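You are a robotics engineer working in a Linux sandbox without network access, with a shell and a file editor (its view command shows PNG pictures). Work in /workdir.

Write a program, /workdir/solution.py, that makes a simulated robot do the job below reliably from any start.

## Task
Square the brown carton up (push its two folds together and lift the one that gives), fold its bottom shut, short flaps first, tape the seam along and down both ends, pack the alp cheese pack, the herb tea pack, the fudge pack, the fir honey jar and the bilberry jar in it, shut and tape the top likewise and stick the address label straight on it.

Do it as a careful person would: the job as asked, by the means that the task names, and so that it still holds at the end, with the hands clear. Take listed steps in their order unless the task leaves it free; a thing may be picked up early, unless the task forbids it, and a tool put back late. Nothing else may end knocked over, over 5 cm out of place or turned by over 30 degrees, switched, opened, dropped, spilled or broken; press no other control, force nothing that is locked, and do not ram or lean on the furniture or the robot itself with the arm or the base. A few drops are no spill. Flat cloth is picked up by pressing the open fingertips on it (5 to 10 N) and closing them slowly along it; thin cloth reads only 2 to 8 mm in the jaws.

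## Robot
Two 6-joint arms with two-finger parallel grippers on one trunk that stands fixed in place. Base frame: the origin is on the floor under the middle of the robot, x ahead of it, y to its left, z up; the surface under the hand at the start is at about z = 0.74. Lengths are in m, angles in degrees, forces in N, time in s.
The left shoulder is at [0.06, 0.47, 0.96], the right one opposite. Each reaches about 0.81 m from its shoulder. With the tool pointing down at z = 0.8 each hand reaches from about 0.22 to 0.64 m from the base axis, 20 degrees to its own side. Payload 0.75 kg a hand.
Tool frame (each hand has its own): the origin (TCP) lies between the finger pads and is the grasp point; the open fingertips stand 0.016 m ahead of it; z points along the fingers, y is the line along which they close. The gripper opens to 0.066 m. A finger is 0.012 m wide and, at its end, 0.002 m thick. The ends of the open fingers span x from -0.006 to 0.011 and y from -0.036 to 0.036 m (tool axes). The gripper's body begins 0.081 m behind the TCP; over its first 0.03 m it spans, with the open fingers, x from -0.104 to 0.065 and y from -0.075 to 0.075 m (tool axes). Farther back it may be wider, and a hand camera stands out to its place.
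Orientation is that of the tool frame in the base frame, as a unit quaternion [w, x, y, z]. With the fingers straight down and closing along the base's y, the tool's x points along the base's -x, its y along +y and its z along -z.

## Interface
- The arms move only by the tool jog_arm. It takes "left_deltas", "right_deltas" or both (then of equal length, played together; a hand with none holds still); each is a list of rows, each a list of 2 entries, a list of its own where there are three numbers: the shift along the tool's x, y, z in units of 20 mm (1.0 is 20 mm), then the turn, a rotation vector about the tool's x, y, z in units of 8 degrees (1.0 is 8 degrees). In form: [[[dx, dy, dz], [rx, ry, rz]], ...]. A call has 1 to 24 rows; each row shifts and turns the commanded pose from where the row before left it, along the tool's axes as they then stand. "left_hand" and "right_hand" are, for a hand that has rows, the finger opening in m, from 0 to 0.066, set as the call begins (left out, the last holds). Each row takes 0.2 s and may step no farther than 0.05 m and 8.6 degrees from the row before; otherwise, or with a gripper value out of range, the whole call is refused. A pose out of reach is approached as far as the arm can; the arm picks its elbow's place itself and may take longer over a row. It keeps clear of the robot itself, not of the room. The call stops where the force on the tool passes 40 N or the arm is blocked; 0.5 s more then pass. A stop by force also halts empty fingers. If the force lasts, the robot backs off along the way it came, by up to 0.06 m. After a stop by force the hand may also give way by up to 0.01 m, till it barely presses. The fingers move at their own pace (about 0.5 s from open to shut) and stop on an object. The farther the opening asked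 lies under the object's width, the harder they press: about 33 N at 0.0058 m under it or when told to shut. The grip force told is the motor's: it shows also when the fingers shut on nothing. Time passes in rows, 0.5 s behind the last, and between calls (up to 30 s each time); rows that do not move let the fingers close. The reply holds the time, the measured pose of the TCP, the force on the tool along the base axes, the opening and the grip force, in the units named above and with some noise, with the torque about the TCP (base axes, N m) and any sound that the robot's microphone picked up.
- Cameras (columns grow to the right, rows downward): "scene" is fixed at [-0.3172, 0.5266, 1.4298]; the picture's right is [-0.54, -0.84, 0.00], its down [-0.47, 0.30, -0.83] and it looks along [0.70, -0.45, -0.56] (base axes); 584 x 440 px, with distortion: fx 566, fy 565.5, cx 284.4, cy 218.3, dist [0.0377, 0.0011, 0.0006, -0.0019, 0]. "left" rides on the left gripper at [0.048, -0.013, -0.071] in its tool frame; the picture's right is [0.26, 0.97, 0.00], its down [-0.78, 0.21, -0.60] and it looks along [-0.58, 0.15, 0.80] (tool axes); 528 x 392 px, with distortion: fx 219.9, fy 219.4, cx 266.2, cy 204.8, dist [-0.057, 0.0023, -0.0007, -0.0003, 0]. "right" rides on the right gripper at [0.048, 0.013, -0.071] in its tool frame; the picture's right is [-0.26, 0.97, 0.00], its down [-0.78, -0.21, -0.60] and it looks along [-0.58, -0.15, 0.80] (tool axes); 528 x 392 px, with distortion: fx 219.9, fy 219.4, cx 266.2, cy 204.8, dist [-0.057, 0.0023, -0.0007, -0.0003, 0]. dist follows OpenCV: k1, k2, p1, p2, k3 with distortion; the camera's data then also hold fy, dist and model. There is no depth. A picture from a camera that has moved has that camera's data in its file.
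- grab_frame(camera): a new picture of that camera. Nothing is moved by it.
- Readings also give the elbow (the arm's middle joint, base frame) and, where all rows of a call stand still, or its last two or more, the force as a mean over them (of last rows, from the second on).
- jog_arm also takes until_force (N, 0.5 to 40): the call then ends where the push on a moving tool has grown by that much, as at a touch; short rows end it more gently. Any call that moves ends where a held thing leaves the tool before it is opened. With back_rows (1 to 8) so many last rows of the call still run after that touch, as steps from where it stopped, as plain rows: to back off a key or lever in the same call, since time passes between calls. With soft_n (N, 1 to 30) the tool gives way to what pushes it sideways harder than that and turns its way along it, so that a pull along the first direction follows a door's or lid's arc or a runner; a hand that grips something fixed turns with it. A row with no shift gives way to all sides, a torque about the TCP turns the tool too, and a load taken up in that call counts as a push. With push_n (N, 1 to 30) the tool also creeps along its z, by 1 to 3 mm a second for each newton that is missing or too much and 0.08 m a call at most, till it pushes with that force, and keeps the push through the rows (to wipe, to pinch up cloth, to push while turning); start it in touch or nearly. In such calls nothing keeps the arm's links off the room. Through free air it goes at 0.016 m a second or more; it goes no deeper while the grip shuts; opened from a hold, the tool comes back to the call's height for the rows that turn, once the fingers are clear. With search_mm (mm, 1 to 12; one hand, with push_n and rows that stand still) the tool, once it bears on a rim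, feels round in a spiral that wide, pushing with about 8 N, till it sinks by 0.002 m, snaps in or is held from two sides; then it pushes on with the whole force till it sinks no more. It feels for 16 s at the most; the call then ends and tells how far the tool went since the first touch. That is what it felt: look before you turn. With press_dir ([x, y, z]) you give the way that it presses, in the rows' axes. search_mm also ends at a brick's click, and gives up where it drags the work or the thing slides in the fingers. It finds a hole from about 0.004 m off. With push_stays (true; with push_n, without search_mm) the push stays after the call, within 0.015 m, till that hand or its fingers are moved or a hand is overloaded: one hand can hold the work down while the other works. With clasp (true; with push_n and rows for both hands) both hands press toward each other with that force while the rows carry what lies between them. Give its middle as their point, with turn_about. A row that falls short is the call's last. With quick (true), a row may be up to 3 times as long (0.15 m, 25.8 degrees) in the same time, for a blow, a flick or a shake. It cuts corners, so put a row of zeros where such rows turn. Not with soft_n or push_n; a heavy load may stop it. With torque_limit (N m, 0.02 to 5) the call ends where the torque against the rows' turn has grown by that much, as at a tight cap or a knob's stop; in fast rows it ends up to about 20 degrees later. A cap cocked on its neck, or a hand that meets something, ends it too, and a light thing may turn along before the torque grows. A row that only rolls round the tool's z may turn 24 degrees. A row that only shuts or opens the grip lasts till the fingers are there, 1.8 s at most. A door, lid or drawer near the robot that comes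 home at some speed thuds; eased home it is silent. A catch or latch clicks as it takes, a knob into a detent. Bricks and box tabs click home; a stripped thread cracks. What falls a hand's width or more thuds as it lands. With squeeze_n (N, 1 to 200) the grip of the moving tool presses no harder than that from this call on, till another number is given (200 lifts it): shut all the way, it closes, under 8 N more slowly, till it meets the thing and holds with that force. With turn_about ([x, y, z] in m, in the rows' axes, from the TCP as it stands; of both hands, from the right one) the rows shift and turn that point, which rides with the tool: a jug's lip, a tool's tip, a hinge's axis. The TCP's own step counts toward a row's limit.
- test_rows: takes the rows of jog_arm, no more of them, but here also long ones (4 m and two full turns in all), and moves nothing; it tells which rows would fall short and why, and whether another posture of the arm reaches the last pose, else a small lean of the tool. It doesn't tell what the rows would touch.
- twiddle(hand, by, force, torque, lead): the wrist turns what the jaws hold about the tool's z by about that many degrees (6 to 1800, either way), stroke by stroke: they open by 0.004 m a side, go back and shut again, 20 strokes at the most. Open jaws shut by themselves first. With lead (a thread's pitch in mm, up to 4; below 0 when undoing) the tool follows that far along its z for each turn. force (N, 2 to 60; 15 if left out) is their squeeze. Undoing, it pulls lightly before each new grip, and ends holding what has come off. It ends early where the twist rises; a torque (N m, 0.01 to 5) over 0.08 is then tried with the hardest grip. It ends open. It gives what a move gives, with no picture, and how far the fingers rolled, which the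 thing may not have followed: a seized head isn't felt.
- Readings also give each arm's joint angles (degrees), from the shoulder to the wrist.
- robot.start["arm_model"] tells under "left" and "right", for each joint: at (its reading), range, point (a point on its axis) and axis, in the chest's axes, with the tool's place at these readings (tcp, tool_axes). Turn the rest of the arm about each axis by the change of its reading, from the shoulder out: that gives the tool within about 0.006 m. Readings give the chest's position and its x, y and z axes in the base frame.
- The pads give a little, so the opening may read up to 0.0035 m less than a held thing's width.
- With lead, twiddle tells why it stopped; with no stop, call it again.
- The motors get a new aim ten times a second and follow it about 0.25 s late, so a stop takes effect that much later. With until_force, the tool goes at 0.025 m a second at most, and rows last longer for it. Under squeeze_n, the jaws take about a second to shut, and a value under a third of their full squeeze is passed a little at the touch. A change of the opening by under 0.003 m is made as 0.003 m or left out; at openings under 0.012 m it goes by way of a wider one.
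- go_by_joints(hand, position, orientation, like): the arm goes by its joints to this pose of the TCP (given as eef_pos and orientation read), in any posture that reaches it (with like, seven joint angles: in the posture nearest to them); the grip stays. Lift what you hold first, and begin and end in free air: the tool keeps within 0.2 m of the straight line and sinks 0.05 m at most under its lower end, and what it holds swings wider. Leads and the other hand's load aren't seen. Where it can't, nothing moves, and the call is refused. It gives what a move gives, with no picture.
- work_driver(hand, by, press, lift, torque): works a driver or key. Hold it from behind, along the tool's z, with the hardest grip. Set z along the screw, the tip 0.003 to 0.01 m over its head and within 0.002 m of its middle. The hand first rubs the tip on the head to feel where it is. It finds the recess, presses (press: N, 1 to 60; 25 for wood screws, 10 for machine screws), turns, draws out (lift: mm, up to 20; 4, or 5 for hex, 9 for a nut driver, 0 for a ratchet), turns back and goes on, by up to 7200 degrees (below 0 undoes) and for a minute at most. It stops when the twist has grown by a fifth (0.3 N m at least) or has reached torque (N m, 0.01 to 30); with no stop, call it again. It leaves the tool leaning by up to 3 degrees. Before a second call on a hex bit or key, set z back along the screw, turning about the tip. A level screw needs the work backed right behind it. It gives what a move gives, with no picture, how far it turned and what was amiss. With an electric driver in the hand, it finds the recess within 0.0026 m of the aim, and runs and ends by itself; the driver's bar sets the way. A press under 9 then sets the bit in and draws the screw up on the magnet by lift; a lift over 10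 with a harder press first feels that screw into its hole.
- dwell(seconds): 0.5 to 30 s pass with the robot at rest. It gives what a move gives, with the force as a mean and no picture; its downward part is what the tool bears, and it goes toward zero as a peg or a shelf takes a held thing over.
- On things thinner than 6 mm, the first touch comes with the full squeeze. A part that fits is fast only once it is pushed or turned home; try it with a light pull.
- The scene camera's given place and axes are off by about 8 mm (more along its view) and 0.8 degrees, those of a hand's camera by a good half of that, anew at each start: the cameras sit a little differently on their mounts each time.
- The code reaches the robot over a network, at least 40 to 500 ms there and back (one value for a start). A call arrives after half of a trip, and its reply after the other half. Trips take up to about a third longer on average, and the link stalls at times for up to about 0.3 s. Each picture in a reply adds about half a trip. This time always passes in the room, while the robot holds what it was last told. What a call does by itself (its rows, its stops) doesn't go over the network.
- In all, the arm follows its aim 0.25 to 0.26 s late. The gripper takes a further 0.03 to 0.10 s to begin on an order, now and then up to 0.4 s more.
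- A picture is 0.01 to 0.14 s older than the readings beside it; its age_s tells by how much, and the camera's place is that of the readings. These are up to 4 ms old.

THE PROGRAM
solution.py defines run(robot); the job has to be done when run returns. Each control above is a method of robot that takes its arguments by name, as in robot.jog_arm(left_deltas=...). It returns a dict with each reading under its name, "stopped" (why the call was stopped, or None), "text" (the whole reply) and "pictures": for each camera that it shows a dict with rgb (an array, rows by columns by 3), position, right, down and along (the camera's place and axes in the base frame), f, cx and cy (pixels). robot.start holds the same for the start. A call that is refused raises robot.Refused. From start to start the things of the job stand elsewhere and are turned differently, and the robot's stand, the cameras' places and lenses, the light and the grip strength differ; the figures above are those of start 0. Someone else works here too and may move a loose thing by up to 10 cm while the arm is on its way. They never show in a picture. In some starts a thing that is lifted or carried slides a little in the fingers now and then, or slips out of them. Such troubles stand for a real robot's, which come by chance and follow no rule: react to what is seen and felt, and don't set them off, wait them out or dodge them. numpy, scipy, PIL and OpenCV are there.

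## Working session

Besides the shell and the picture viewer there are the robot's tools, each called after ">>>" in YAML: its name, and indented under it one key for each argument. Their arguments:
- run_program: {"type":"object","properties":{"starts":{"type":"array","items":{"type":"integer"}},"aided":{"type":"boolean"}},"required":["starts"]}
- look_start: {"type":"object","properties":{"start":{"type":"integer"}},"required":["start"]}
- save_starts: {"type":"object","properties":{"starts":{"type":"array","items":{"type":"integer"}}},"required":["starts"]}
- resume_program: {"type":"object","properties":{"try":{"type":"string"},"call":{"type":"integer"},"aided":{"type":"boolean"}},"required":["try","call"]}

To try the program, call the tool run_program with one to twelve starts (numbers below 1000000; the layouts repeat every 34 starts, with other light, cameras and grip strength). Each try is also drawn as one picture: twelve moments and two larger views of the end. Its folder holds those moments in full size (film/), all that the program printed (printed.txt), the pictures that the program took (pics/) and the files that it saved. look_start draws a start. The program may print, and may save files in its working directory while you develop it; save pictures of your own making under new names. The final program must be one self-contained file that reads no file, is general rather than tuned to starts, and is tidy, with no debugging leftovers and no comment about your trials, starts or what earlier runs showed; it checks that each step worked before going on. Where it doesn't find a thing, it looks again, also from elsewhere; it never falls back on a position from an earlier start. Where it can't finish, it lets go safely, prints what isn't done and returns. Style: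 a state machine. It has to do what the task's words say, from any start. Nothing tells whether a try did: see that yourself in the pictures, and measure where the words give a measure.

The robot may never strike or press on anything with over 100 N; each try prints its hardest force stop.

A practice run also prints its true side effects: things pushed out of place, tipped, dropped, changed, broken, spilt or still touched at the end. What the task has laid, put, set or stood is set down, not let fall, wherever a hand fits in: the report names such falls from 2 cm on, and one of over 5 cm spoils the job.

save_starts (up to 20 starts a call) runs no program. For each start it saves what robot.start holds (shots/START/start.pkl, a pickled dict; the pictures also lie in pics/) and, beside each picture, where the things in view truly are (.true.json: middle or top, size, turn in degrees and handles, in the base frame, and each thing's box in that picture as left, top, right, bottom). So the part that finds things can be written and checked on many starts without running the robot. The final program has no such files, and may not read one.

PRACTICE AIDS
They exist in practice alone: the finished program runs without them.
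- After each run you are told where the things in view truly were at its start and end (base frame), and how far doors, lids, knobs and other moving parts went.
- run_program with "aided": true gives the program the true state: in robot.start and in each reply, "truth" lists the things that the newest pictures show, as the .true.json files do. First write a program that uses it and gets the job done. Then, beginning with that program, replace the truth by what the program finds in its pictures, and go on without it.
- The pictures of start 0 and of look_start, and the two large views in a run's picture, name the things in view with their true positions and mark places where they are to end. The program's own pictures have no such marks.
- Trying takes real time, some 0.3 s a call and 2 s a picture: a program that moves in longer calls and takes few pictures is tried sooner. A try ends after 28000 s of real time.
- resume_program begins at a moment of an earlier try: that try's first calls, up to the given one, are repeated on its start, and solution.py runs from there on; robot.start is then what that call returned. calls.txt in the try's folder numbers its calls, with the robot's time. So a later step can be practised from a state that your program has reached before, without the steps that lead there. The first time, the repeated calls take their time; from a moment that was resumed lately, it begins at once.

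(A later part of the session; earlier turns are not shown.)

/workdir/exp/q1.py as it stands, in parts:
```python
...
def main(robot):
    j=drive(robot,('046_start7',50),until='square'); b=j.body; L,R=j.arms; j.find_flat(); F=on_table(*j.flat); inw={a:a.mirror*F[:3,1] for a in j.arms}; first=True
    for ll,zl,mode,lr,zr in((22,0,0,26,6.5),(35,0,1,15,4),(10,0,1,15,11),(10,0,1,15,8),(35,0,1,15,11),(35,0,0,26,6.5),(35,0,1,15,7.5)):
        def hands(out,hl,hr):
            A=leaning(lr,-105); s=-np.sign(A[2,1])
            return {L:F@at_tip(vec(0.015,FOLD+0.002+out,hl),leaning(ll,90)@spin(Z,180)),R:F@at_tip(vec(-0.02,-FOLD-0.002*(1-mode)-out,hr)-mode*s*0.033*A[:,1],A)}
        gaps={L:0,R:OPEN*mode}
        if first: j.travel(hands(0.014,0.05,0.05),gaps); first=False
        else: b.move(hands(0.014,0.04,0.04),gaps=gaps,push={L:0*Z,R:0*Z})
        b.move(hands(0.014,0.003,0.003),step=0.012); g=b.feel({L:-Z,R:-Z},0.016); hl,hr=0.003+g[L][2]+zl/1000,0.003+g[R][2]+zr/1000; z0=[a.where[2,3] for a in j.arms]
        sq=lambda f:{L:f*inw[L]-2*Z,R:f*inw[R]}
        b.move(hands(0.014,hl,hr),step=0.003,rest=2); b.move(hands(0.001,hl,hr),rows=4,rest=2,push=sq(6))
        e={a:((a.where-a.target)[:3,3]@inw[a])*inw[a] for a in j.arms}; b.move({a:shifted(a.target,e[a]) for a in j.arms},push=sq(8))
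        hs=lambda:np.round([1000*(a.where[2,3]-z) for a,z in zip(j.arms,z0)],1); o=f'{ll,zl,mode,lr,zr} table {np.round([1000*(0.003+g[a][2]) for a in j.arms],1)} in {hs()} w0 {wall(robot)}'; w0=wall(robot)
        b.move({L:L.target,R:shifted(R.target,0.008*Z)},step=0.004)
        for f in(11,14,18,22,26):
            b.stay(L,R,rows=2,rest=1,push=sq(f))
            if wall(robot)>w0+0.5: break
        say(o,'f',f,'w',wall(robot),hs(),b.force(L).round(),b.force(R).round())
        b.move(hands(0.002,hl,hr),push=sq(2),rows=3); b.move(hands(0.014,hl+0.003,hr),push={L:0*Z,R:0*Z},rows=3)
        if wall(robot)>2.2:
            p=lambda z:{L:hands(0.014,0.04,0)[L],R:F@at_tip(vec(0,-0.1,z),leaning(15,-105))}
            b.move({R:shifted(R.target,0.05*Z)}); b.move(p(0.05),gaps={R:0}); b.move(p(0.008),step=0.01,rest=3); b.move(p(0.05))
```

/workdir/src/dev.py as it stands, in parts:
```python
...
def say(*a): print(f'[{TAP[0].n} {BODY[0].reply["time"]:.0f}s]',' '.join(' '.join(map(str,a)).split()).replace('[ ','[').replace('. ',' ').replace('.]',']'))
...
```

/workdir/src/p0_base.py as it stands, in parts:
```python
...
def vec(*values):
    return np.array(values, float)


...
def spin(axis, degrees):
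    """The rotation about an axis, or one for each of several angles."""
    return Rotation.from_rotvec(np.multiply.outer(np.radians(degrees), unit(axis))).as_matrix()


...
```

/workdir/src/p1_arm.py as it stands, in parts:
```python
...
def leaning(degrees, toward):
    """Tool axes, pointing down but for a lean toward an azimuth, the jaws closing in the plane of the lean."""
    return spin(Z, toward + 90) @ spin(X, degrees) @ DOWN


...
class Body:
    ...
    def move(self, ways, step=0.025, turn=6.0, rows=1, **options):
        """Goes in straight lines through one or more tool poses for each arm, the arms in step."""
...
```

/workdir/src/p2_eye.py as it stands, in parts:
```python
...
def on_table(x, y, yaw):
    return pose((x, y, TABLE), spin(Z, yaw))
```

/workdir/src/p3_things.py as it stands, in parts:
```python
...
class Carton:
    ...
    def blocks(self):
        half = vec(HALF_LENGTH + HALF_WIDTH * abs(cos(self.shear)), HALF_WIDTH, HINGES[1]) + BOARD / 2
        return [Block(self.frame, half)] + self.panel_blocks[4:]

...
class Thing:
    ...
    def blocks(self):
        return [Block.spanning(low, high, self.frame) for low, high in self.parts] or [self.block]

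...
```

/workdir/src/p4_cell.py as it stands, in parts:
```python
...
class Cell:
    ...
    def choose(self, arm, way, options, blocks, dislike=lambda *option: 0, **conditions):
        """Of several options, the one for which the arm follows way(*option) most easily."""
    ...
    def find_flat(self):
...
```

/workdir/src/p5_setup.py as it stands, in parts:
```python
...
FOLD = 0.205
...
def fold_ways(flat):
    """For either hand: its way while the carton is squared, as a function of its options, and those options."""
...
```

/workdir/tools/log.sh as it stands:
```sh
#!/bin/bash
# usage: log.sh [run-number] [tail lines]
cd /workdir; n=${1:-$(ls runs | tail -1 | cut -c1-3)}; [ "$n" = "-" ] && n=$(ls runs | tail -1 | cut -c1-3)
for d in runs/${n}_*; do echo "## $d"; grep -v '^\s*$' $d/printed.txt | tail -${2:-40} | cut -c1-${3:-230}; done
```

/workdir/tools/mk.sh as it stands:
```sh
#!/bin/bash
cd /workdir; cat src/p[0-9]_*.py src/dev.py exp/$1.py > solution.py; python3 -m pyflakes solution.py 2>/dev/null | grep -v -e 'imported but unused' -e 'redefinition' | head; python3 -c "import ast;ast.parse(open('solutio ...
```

```bash
cd /workdir; python3 - <<'E'
s=open('exp/q1.py').read()
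s=s.replace("first=True\n","first=True\n    way,ch=fold_ways(F)[1]; al,sw,_,ro=j.choose(R,way,ch,j.blocks(carton=False),gap=0); say(al,sw,ro)\n")
s=s.replace("A=leaning(lr,-105);","A=leaning(lr,-90+sw)@spin(Z,ro);").replace("vec(-0.02,-FOLD","vec(al,-FOLD").replace("hands(0.014,","hands(0.008,")
s=s.replace("        def hands(out","        if not first: b.move(hands(0.008,0.04,0.04)); j.find_flat(); F=on_table(*j.flat); first=True\n        def hands(out")
open('exp/q1.py','w').write(s)
E
bash tools/mk.sh q1
```

```text
(no output)
```

>>> resume_program:
  try: "046_start7"
  call: 50
  aided: true

```text
start 7: the program ran to its end; ended at 255 s after 133 calls; force stops 0; side effects: none; picture: runs/050_start7/film.png
truly, at the start (base frame, m): brown carton middle [0.444, 0.122, 0.742], turned -85.0 degrees; alp cheese pack middle [0.327, 0.489, 0.761], turned 155.0 degrees; brown carton inside top [0.394, 0.117, 0.828], turned -85.0 degrees; herb tea pack middle [0.355, 0.345, 0.762], turned 125.0 degrees; fudge pack middle [0.512, 0.517, 0.756], turned -175.0 degrees; fir honey jar middle [0.497, 0.349, 0.764], turned 45.0 degrees; bilberry jar middle [0.249, 0.34, 0.764], turned 5.0 degrees; address label middle [0.255, -0.421, 0.815], turned -99.0 degrees; label feeder middle [0.281, -0.425, 0.777], turned -99.0 degrees; red tape gun middle [0.431, -0.259, 0.769], turned 1.0 degrees; brown carton left bottom flap middle [0.346, 0.147, 0.749], turned to 0.0 degrees (shut 90.0, open 0.0); brown carton left wall middle [0.44, 0.156, 0.749], turned to 2.0 degrees (shut 90.0, open 0.0); brown carton left top flap middle [0.535, 0.165, 0.749], turned to 0.0 degrees (shut 90.0, open 0.0); brown carton front bottom flap middle [0.345, 0.112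, 0.742], turned to 0.0 degrees (shut 90.0, open 0.0)
truly, at the end (base frame, m): brown carton middle [0.442, 0.107, 0.742], turned -84.0 degrees; alp cheese pack middle [0.327, 0.489, 0.761], turned 155.0 degrees; brown carton inside top [0.392, 0.102, 0.828], turned -84.0 degrees; herb tea pack middle [0.355, 0.345, 0.762], turned 125.0 degrees; fudge pack middle [0.512, 0.517, 0.756], turned -175.0 degrees; fir honey jar middle [0.497, 0.349, 0.764], turned 45.0 degrees; bilberry jar middle [0.249, 0.34, 0.764], turned 5.0 degrees; address label middle [0.255, -0.421, 0.815], turned -99.0 degrees; brown carton left wall middle [0.438, 0.142, 0.749], turned to 2.0 degrees (shut 90.0, open 0.0); brown carton back wall middle [0.459, -0.062, 0.752], turned to 178.0 degrees (shut 90.0, open 0.0); brown carton back top flap middle [0.557, -0.052, 0.751], turned to 0.3 degrees (shut 90.0, open 0.0); brown carton left top flap middle [0.533, 0.152, 0.748], turned to 0.3 degrees (shut 90.0, open 0.0); red tape gun middle [0.412, -0.287, 0.769], turned 2.0 degrees; brown carton right bottom flap middle [0.368, -0.106, 0.745], turned to 0.1 degrees (shut 90.0, open 0.0); brown carton left bottom flap middle [0.344, 0.133, 0.748], turned to 0.3 degrees (shut 90.0, open 0.0); brown carton front top flap middle [0.54, 0.117, 0.742], turned to 0.1 degrees (shut 90.0, open 0.0)
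truly, parts that move: brown carton left bottom flap turns from 90 (shut) to 0 (open) degrees: 0 at the start, 0 to 0.3 on the way, 0.3 at the end; brown carton left wall turns from 90 (shut) to 0 (open) degrees: 2 at the start, 2 to 4.7 on the way, 2 at the end; brown carton left top flap turns from 90 (shut) to 0 (open) degrees: 0 at the start, -0.1 to 0.3 on the way, 0.3 at the end; brown carton front bottom flap turns from 90 (shut) to 0 (open) degrees: 0 at the start, 0 to 0.2 on the way, -0 at the end; brown carton right bottom flap turns from 90 (shut) to 0 (open) degrees: -0 at the start, -0 to 0.1 on the way, 0.1 at the end; brown carton right wall turns from 90 (shut) to 0 (open) degrees: 2 at the start, 2 to 2.1 on the way, 2 at the end; brown carton back bottom flap turns from 90 (shut) to 0 (open) degrees: 0 at the start, 0 to 0.3 on the way, 0.3 at the end; brown carton back wall turns from 90 (shut) to 0 (open) degrees: 178 at the start, 175.3 to 178 on the way, 178 at the end
```

```bash
cd /workdir; bash tools/log.sh
```

```text
## runs/050_start7
[50 90s] end
[54 93s] 0.038 10 0
[69 117s] (22, 0, 0, 26, 6.5) table [1 1.2] in [2.5 3.4] w0 2.0 f 26 w 2.1 [2.6 15.2] [-8 27 1] [2 -26 -2]
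[88 140s] (35, 0, 1, 15, 4) table [1.1 0.8] in [1.2 6.4] w0 2.0 f 18 w 3.9 [0.6 11.8] [-9 21 2] [10 -17 -2]
[105 161s] (10, 0, 1, 15, 11) table [0.6 1.4] in [1.3 13.6] w0 2.0 f 11 w 3.1 [1.3 14.8] [-10 16 6] [0 -14 -2]
[126 186s] (10, 0, 1, 15, 8) table [0.6 1.1] in [3 8.3] w0 2.0 f 26 w 2.1 [3.5 17.6] [-9 27 2] [7 -24 -2]
[143 206s] (35, 0, 1, 15, 11) table [1.6 1.1] in [2.2 14.3] w0 2.5 f 11 w 4.7 [2.4 18 ] [-7 15 6] [9 -8 -2]
[164 232s] (35, 0, 0, 26, 6.5) table [1.3 1.2] in [0.5 9.6] w0 2.0 f 26 w 2.0 [2 14.5] [-6 26 -0] [8 -23 -3]
[181 252s] (35, 0, 1, 15, 7.5) table [1.2 1.2] in [-0.1 10.3] w0 2.5 f 11 w 3.8 [-0 13.8] [-3 14 5] [2 -11 -2]
calls 183 real 207s cpu 4s
```

```bash
cd /workdir; ls; ls src exp tools; wc -l src/*.py; cat src/p0_base.py src/p1_arm.py
```

```text
exp
pics
runs
shots
solution.py
src
start0
tmp
tools
exp:
d1.py
e1.py
e10.py
e11.py
e11b.py
e12.py
e13.py
e14.py
e15.py
e16.py
e17.py
e18.py
e19.py
e2.py
e20.py
e21.py
e22.py
e23.py
e24.py
e25.py
e3.py
e4.py
e5.py
e6.py
e7.py
e8.py
e9.py
e9b.py
e9c.py
e9d.py
j.py
q1.py
s1.py
tapelib.py

src:
dev.py
p0_base.py
p1_arm.py
p2_eye.py
p3_things.py
p4_cell.py
p5_setup.py
p9_job.py
xlib.py

tools:
calls.py
dry.py
dry2.py
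last.sh
layouts.py
log.sh
mk.sh
montage.py
off.py
v.py
   72 src/dev.py
  113 src/p0_base.py
  344 src/p1_arm.py
  300 src/p2_eye.py
  204 src/p3_things.py
  164 src/p4_cell.py
  267 src/p5_setup.py
   14 src/p9_job.py
  241 src/xlib.py
 1719 total
"""Sets up a carton, packs it, tapes it shut and labels it, with two arms and their cameras.

Lengths are in m, angles in degrees, forces in N. Poses are 4 x 4 matrices in the base frame.
"""
import itertools
from dataclasses import dataclass, field, replace

import cv2
import numpy as np
from scipy.ndimage import map_coordinates
from scipy.spatial.transform import Rotation

X, Y, Z = np.eye(3)
TABLE = 0.74


class Trouble(Exception):
    """A step did not go as it should."""


# ---------------------------------------------------------------- geometry

def vec(*values):
    return np.array(values, float)


def unit(v):
    return v / np.linalg.norm(v, axis=-1, keepdims=True)


def sin(degrees):
    return np.sin(np.radians(degrees))


def cos(degrees):
    return np.cos(np.radians(degrees))


def wrap(degrees, period=360):
    return (degrees + period / 2) % period - period / 2


def azimuth(v):
    return np.degrees(np.arctan2(v[..., 1], v[..., 0]))


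def heading(degrees):
    return vec(cos(degrees), sin(degrees), 0)


def spin(axis, degrees):
    """The rotation about an axis, or one for each of several angles."""
    return Rotation.from_rotvec(np.multiply.outer(np.radians(degrees), unit(axis))).as_matrix()


def rotation(rotation_vector):
    return Rotation.from_rotvec(rotation_vector, degrees=True).as_matrix()


def turn_between(a, b):
    """The rotation vector from pose a to pose b, in the axes of a."""
    relative = np.swapaxes(a[..., :3, :3], -1, -2) @ b[..., :3, :3]
    return Rotation.from_matrix(relative).as_rotvec(degrees=True)


def axes_from(z, y):
    """Axes with the given z, and y as near to the given one as it can be."""
    z = unit(z)
    y = unit(y - z * (y @ z))
    return np.column_stack([np.cross(y, z), y, z])


def pose(position=(0, 0, 0), axes=np.eye(3)):
    matrix = np.zeros(np.shape(axes)[:-2] + (4, 4))
    matrix[..., :3, :3], matrix[..., :3, 3], matrix[..., 3, 3] = axes, position, 1
    return matrix


def shifted(frame, shift):
    return pose(shift) @ frame


def carry(frame, points):
    """Points given in a frame, in that frame's parent."""
    return np.asarray(points, float) @ frame[:3, :3].T + frame[:3, 3]


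def within(frame, points):
    """Points given in a frame's parent, in that frame."""
    return (np.asarray(points, float) - frame[:3, 3]) @ frame[:3, :3]


def between(a, b, shares):
    """The poses at these shares of the straight way from a to b."""
    shares = np.asarray(shares, float)[:, None]
    return pose(a[:3, 3] + shares * (b[:3, 3] - a[:3, 3]), a[:3, :3] @ rotation(shares * turn_between(a, b)))


@dataclass
class Block:
    """A cuboid that the arms have to keep clear of."""
    frame: np.ndarray
    half: np.ndarray

    @classmethod
    def spanning(cls, low, high, frame=np.eye(4)):
        low, high = vec(*low), vec(*high)
        return cls(frame @ pose((low + high) / 2), (high - low) / 2)

    def distance(self, points):
        beyond = np.abs(within(self.frame, points)) - self.half
        return np.linalg.norm(np.maximum(beyond, 0), axis=-1) + np.minimum(beyond.max(-1), 0)


# ---------------------------------------------------------------- the arms

UPPER_ARM, FOREARM, HAND, ELBOW_BEND = 0.30594, 0.3, 0.2, 11.31
WRIST_REACH = 0.601
# The wrist stays bent to one side, because rows can't pass through its straight position.
JOINT_LOW = vec(-168, -98, 8, -168, 10, -168)
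JOINT_HIGH = vec(168, 66, 172, 168, 121, 168)
JOINT_LEVER = np.radians(vec(0.5, 0.5, 0.4, 0.2, 0.2, 0.12))
JOINT_FRICTION = vec(0.1, 0.95, 0.48, 0.15, 0.15, 0.1)
JOINT_STIFFNESS = vec(160, 170, 150, 70, 45, 6)
FINGERTIP = 0.016
OPEN = 0.066
DOWN = axes_from(-Z, Y)
FINGER_RINGS = vec(0.001, 0.011, 0.023, 0.038, 0.055, 0.075)
TIP_BALLS = 12
HAND_BALLS = np.array([(0, y, -0.092, 0.02) for y in (-0.058, -0.03, 0, 0.03, 0.058)]
                      + [(0.05, y, -0.086, 0.017) for y in (-0.012, 0.012)]
                      + [(-0.082, 0, -0.12, 0.03), (-0.04, 0, -0.125, 0.026)]
                      + [(0, 0, z, 0.036) for z in (-0.128, -0.165, -0.2)])
NO_LOAD = np.zeros((0, 4))
ROBOT_BLOCKS = [Block.spanning((-0.3, -0.64, 0.6), (0.18, 0.64, 0.83)),
                Block.spanning((-0.26, -0.06, 0.8), (-0.14, 0.06, 1.8))]


def at_tip(point, axes):
    """The tool pose with the fingertips at a point."""
    return pose(point - FINGERTIP * axes[:, 2], axes)


def leaning(degrees, toward):
    """Tool axes, pointing down but for a lean toward an azimuth, the jaws closing in the plane of the lean."""
    return spin(Z, toward + 90) @ spin(X, degrees) @ DOWN


def rolled(frame):
    """The same grip with the two fingers swapped."""
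    return frame @ pose(axes=spin(Z, 180))


class Arm:
    """One arm: its kinematics, its shape and what it was last told."""

    def __init__(self, name):
        self.name = name
        self.mirror = -1 if name == "left" else 1
        self.shoulder = vec(0.06, -0.47 * self.mirror, 0.96)
        self.offsets = np.zeros(6)      # true joint angles less their readings
        self.read = np.zeros(6)         # the joint angles that the motors report
        self.aim = np.zeros(6)          # the true joint angles wanted
        self.sent = np.zeros(6)         # the command that is to bring them about
        self.drift = np.zeros(6)        # the way that each joint last moved
        self.push = np.zeros(3)         # the force that the hand is to exert
        self.push_point = FINGERTIP * Z
        self.gap = OPEN
        self.load = NO_LOAD             # balls round what it holds, in the tool frame

    def chain(self, q):
        """The elbow, the wrist, and the axes of the base, the forearm and the tool."""
        base = spin(Z, self.mirror * q[..., 0])
        elbow = self.shoulder + UPPER_ARM * (base @ spin(Y, q[..., 1] + ELBOW_BEND))[..., 2]
        fore = base @ spin(Y, q[..., 1] + q[..., 2])
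        tool = fore @ spin(Z, self.mirror * q[..., 3]) @ spin(Y, q[..., 4]) @ spin(Z, self.mirror * q[..., 5])
        return elbow, elbow + FOREARM * fore[..., 2], base, fore, tool

    def tool(self, q):
        _, wrist, _, _, axes = self.chain(q)
        return pose(wrist + HAND * axes[..., 2], axes)

    def joints(self, frames):
        """Joint angles for tool poses, and how far inside its range the arm stays (degrees or mm)."""
        frames = np.asarray(frames)
        span = frames[..., :3, 3] - HAND * frames[..., :3, 2] - self.shoulder
        reach = np.linalg.norm(span, axis=-1)
        fold = np.degrees(np.arccos(np.clip(
            (reach ** 2 - UPPER_ARM ** 2 - FOREARM ** 2) / (2 * UPPER_ARM * FOREARM), -1, 1)))
        upper = np.degrees(np.arccos(span[..., 2] / reach)
                           - np.arctan2(FOREARM * sin(fold), UPPER_ARM + FOREARM * cos(fold)))
        m = np.swapaxes(spin(Z, azimuth(span)) @ spin(Y, upper + fold), -1, -2) @ frames[..., :3, :3]
        q = np.stack([self.mirror * azimuth(span), upper - ELBOW_BEND, fold + ELBOW_BEND,
                      self.mirror * azimuth(m[..., :, 2]), np.degrees(np.arccos(np.clip(m[..., 2, 2], -1, 1))),
                      self.mirror * np.degrees(np.arctan2(m[..., 2, 1], -m[..., 2, 0]))], -1)
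        return q, np.minimum(np.minimum(q - JOINT_LOW, JOINT_HIGH - q).min(-1), 1000 * (WRIST_REACH - reach))

    def give(self, q, force):
        """How far the joints yield when the hand exerts a force."""
        elbow, wrist, base, fore, tool = self.chain(q)
        point = wrist + tool @ (HAND * Z + self.push_point)
        axes = [self.mirror * Z, base[:, 1], base[:, 1], self.mirror * fore[:, 2],
                (fore @ spin(Z, self.mirror * q[3]))[:, 1], self.mirror * tool[:, 2]]
        pivots = np.array([self.shoulder, self.shoulder, elbow, wrist, wrist, wrist])
        return np.degrees(np.cross(axes, point - pivots) @ force / JOINT_STIFFNESS)

    def hand_balls(self, gap):
        """Balls (x, y, z, radius) that fill the hand and its load, in the tool frame, fingertips first."""
        radius = np.minimum(0.001 + 0.195 * FINGER_RINGS, 0.012)
        width = np.minimum(0.006 + 0.39 * FINGER_RINGS, 0.03) - radius
        fingers = [(a * w, b * (gap / 2 + r), FINGERTIP - d, r)
                   for d, r, w in zip(FINGER_RINGS, radius, width) for a in (-1, 1) for b in (-1, 1)]
        return np.vstack([fingers, HAND_BALLS, self.load])

    def balls(self, q, gap=None):
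        """Centres and radii of balls that fill the arm, for each row of joint angles. The upper arm's come last."""
        hand = self.hand_balls(self.gap if gap is None else gap)
        elbow, wrist, _, _, tool = self.chain(np.atleast_2d(q))
        centres = [wrist[:, None] + (hand[:, :3] + HAND * Z) @ np.swapaxes(tool, 1, 2),
                   wrist[:, None] + vec(0.15, 0.3, 0.45, 0.6, 0.8)[:, None] * (elbow - wrist)[:, None],
                   elbow[:, None] + vec(0, 0.25, 0.5, 0.75, 1)[:, None] * (self.shoulder - elbow)[:, None],
                   np.broadcast_to(self.shoulder - 0.08 * Z, (len(tool), 1, 3))]
        return np.concatenate(centres, 1), np.r_[hand[:, 3], [0.038] * 5, 0.055, 0.045, 0.045, 0.045, 0.07, 0.09]

    def clearance(self, q, blocks, other=None, gap=None, touching=False):
        """The least room round the arm for each row of joint angles.

        other holds the balls of the other arm. With touching, the fingertips and the load don't count.
        """
        centres, radii = self.balls(q, gap)
        moving = np.arange(len(radii) - 6)
        if touching:
            moving = np.r_[TIP_BALLS:len(moving) - 5 - len(self.load), moving[-5:]]
        points, sizes = centres[:, moving], radii[moving]
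        room = [(block.distance(points) - sizes).min(1) for block in blocks + ROBOT_BLOCKS]
        room.append((points[..., 2] - TABLE - sizes).min(1))
        own = np.linalg.norm(points[:, :-5, None] - centres[:, None, -5:], axis=-1)
        room.append((own - sizes[:-5, None] - radii[-5:]).min((1, 2)))
        if other is not None:
            apart = np.linalg.norm(centres[:, :, None] - other[0][:, None], axis=-1)
            room.append((apart - radii[:, None] - other[1]).min((1, 2)))
        return np.min(room, 0)

    @property
    def where(self):
        """The tool's pose as measured."""
        return self.tool(self.read + self.offsets)

    @property
    def target(self):
        return self.tool(self.aim)

    @property
    def tip(self):
        return carry(self.where, FINGERTIP * Z)


def joint_line(points, spacing):
    """Evenly spaced joint angles along a chain of joint angles, both ends included."""
    points = np.array(points)
    along = np.r_[0, np.cumsum(np.linalg.norm(np.diff(points, axis=0) * JOINT_LEVER, axis=1) + 1e-9)]
    marks = np.linspace(0, along[-1], int(along[-1] / spacing) + 2)
    return np.column_stack([np.interp(marks, along, joint) for joint in points.T])


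def find_route(arm, goal, blocks, other, gap, max_tilt=120):
    """A chain of joint angles from the arm's aim to a goal that keeps clear of everything, or None."""
    ends = np.array([arm.aim, goal])
    end_room = arm.clearance(ends, blocks, other, gap) - 0.003
    rng = np.random.default_rng(0)

    def clear(a, b):
        line = joint_line([a, b], 0.015)
        from_ends = np.linalg.norm((line[:, None] - ends) * JOINT_LEVER, axis=-1)
        wanted = np.minimum((end_room + 0.12 * from_ends).min(1), 0.022)
        return (np.all(-arm.tool(line)[:, 2, 2] > cos(max_tilt))
                and np.all(arm.clearance(line, blocks, other, gap) > wanted))

    def length(chain):
        return np.linalg.norm(np.diff(chain, axis=0) * JOINT_LEVER, axis=1).sum()

    def shortened(chain):
        for _ in range(60):
            marks = joint_line(chain, 0.03)
            i, j = np.sort(rng.choice(len(marks), 2, replace=False))
            along = np.array([length(chain[:k + 1]) for k in range(len(chain))]) / length(chain) * (len(marks) - 1)
            shorter = np.vstack([chain[along < i], marks[[i, j]], chain[along > j + 1e-6]])
            if length(shorter) < length(chain) - 0.01 and clear(marks[i], marks[j]):
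                chain = shorter
        return chain

    if clear(*ends):
        return ends
    trees = [[ends[:1]], [ends[1:]]]
    for k in range(1200):
        grown, opposite = trees[k % 2], trees[1 - k % 2]
        if k < 12:
            sample = arm.joints(shifted(arm.tool(ends[k % 2]), 0.04 * (1 + k // 2) * Z))[0]
        else:
            sample = ends[0] + rng.uniform(-0.2, 1.2, 6) * (ends[1] - ends[0]) + rng.normal(0, 30, 6)
        sample = np.clip(sample, JOINT_LOW + 3, JOINT_HIGH - 3)
        branch = min(grown, key=lambda chain: length([chain[-1], sample]))
        node = branch[-1] + (sample - branch[-1]) * min(1, rng.uniform(0.04, 0.3) / length([branch[-1], sample]))
        if not clear(branch[-1], node):
            continue
        grown.append(np.vstack([branch, node]))
        for meeting in sorted(opposite, key=lambda chain: length([chain[-1], node]))[:2]:
            if clear(node, meeting[-1]):
                chain = np.vstack([grown[-1], meeting[::-1]])
                return shortened(chain[::-1] if k % 2 else chain)
    return None


class Body:
    """Moves the two arms and keeps their readings."""

    def __init__(self, robot):
        self.robot = robot
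        self.left, self.right = self.arms = Arm("left"), Arm("right")
        self.sounds = []
        self.note(robot.start)
        for arm in self.arms:
            self.adopt(arm)

    def other(self, arm):
        return self.right if arm is self.left else self.left

    def note(self, reply):
        self.reply = reply
        if reply.get("heard"):
            self.sounds.append(str(reply["heard"]))
        for arm in self.arms:
            w, x, y, z = reply[arm.name + "_orientation"]
            frame = pose(reply[arm.name + "_eef_pos"], Rotation.from_quat([x, y, z, w]).as_matrix())
            arm.read = arm.joints(frame)[0]

    @staticmethod
    def adopt(arm):
        """Takes the measured pose as the commanded one, as the robot does after a stop."""
        arm.sent, arm.aim = arm.read.copy(), arm.read + arm.offsets
        arm.drift, arm.push = np.zeros(6), np.zeros(3)

    def opening(self, arm):
        return self.reply[arm.name + "_finger_gap"]

    def force(self, arm):
        return vec(*self.reply[arm.name + "_contact_force"])

    def play(self, tracks, rest=1, push=None, gaps=None, **options):
        """Follows rows of joint angles, leading the soft joints by their friction and by the push wanted."""
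        count = len(next(iter(tracks.values())))
        states = {}
        for arm, track in tracks.items():
            force = vec(*(push or {}).get(arm, arm.push))
            aim, drift, rows = arm.aim, arm.drift, [np.r_[arm.sent, arm.aim, arm.drift, arm.push]]
            for k, q in enumerate(track, 1):
                now = arm.push + (force - arm.push) * k / count
                drift, aim = np.clip(drift + (q - aim) / 0.15, -1, 1), q
                rows.append(np.r_[q - arm.offsets + JOINT_FRICTION * drift + arm.give(q, now), q, drift, now])
            states[arm] = np.array(rows)
        parts = np.ones(count)
        for arm, rows in states.items():
            frames = arm.tool(rows[:, :6])
            parts = np.maximum.reduce([parts, np.linalg.norm(np.diff(frames[:, :3, 3], axis=0), axis=1) / 0.042,
                                       np.linalg.norm(turn_between(frames[:-1], frames[1:]), axis=1) / 7.8])
        marks = np.r_[0, np.concatenate([k + np.arange(1, n + 1) / n for k, n in enumerate(np.ceil(parts))]),
                      [count] * rest]
        for arm, rows in states.items():
            states[arm] = np.column_stack([np.interp(marks, np.arange(count + 1), column) for column in rows.T])
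        for arm, gap in (gaps or {}).items():
            options[arm.name + "_hand"] = arm.gap = float(gap)
        for first in range(0, len(marks) - 1, 24):
            self.send({arm: rows[first:first + 25] for arm, rows in states.items()}, options)

    def send(self, states, options):
        deltas = {}
        for arm, rows in states.items():
            frames = arm.tool(rows[:, :6])
            shifts = np.einsum("nij,ni->nj", frames[:-1, :3, :3], np.diff(frames[:, :3, 3], axis=0))
            turns = turn_between(frames[:-1], frames[1:])
            deltas[arm.name + "_deltas"] = np.stack([shifts / 0.02, turns / 8], 1).tolist()
            arm.sent, arm.aim, arm.drift, arm.push = np.split(rows[-1], [6, 12, 18])
        self.note(self.robot.jog_arm(**deltas, **options))
        short = any("out of reach" in key for key in self.reply)
        if short or self.reply["stopped"]:
            for arm in states:
                self.adopt(arm)
            raise Trouble("a pose was out of reach" if short else f"the arm stopped: {self.reply['stopped']}")

    def move(self, ways, step=0.025, turn=6.0, rows=1, **options):
        """Goes in straight lines through one or more tool poses for each arm, the arms in step."""
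        ways = {arm: np.concatenate([[arm.target], np.reshape(way, (-1, 4, 4))]) for arm, way in ways.items()}
        counts = rows
        for way in ways.values():
            counts = np.maximum(counts, np.maximum(np.linalg.norm(np.diff(way[:, :3, 3], axis=0), axis=1) / step,
                                                   np.linalg.norm(turn_between(way[:-1], way[1:]), axis=1) / turn))
        counts = np.ceil(counts - 1e-6)
        tracks = {}
        for arm, way in ways.items():
            frames = np.concatenate([between(a, b, np.arange(1, n + 1) / n) for a, b, n in zip(way, way[1:], counts)])
            tracks[arm], margins = arm.joints(frames)
            jumps = np.abs(np.diff(np.vstack([arm.aim, tracks[arm]]), axis=0))
            if margins.min() < min(-3, arm.joints(way[0])[1] - 1) or jumps.max() > 60:
                raise Trouble(f"the {arm.name} arm can't follow its way")
        self.play(tracks, **options)

    def stay(self, *arms, **options):
        self.move({arm: arm.target for arm in arms}, **options)

    def grip(self, arm, gap, **options):
        self.stay(arm, gaps={arm: gap}, rest=4, **options)

    def feel(self, directions, limit, stride=0.004):
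        """Moves hands on till each meets something, and leaves them just touching. Tells how far each went."""
        starts = {arm: arm.target for arm in directions}
        for _ in range(int(limit / stride) + 2):
            free = [arm for arm, way in directions.items() if (arm.target - arm.where)[:3, 3] @ way < 0.003]
            if not free:
                break
            self.move({arm: shifted(arm.target, stride * directions[arm]) for arm in free})
        else:
            raise Trouble("a hand did not meet what it felt for")
        gone = {arm: ((arm.where - starts[arm])[:3, 3] @ way) * way for arm, way in directions.items()}
        self.move({arm: shifted(starts[arm], gone[arm]) for arm in directions}, rest=0)
        return gone

    def settle(self, *arms):
        """In free air, learns how far each arm sags under its command, to make up for it from now on."""
        for arm in arms:
            arm.sent = arm.sent + 0.7 * np.clip(arm.read + arm.offsets - arm.aim, -3, 3)

    def travel(self, goals, blocks, gaps=None, max_tilt=120):
        """Takes the arms to tool poses (or joint angles) by routes that keep clear of the blocks and each other."""
        goals = {arm: goal if goal.ndim == 1 else arm.joints(goal)[0] for arm, goal in goals.items()}
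        gaps = gaps or {}
        for order in itertools.permutations(goals):
            routes, standing = {}, {arm: arm.aim for arm in self.arms}
            for arm in order:
                other = self.other(arm)
                route = find_route(arm, goals[arm], blocks, other.balls(standing[other]), gaps.get(arm), max_tilt)
                if route is None:
                    break
                routes[arm], standing[arm] = route, goals[arm]
            else:
                break
        else:
            raise Trouble("no clear route")
        lines = {arm: joint_line(route, 0.035) for arm, route in routes.items()}
        count = max(map(len, lines.values()))
        even = {arm: line[np.minimum(np.arange(count), len(line) - 1)] for arm, line in lines.items()}
        together = len(even) == 1 or self.left.clearance(
            even[self.left], [], self.right.balls(even[self.right])).min() > 0.025
        for batch in [even] if together else [{arm: line} for arm, line in lines.items()]:
            self.play({arm: line[1:] for arm, line in batch.items()}, rest=2,
                      push={arm: np.zeros(3) for arm in batch}, gaps={arm: gaps[arm] for arm in batch if arm in gaps})
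            self.settle(*batch)
```

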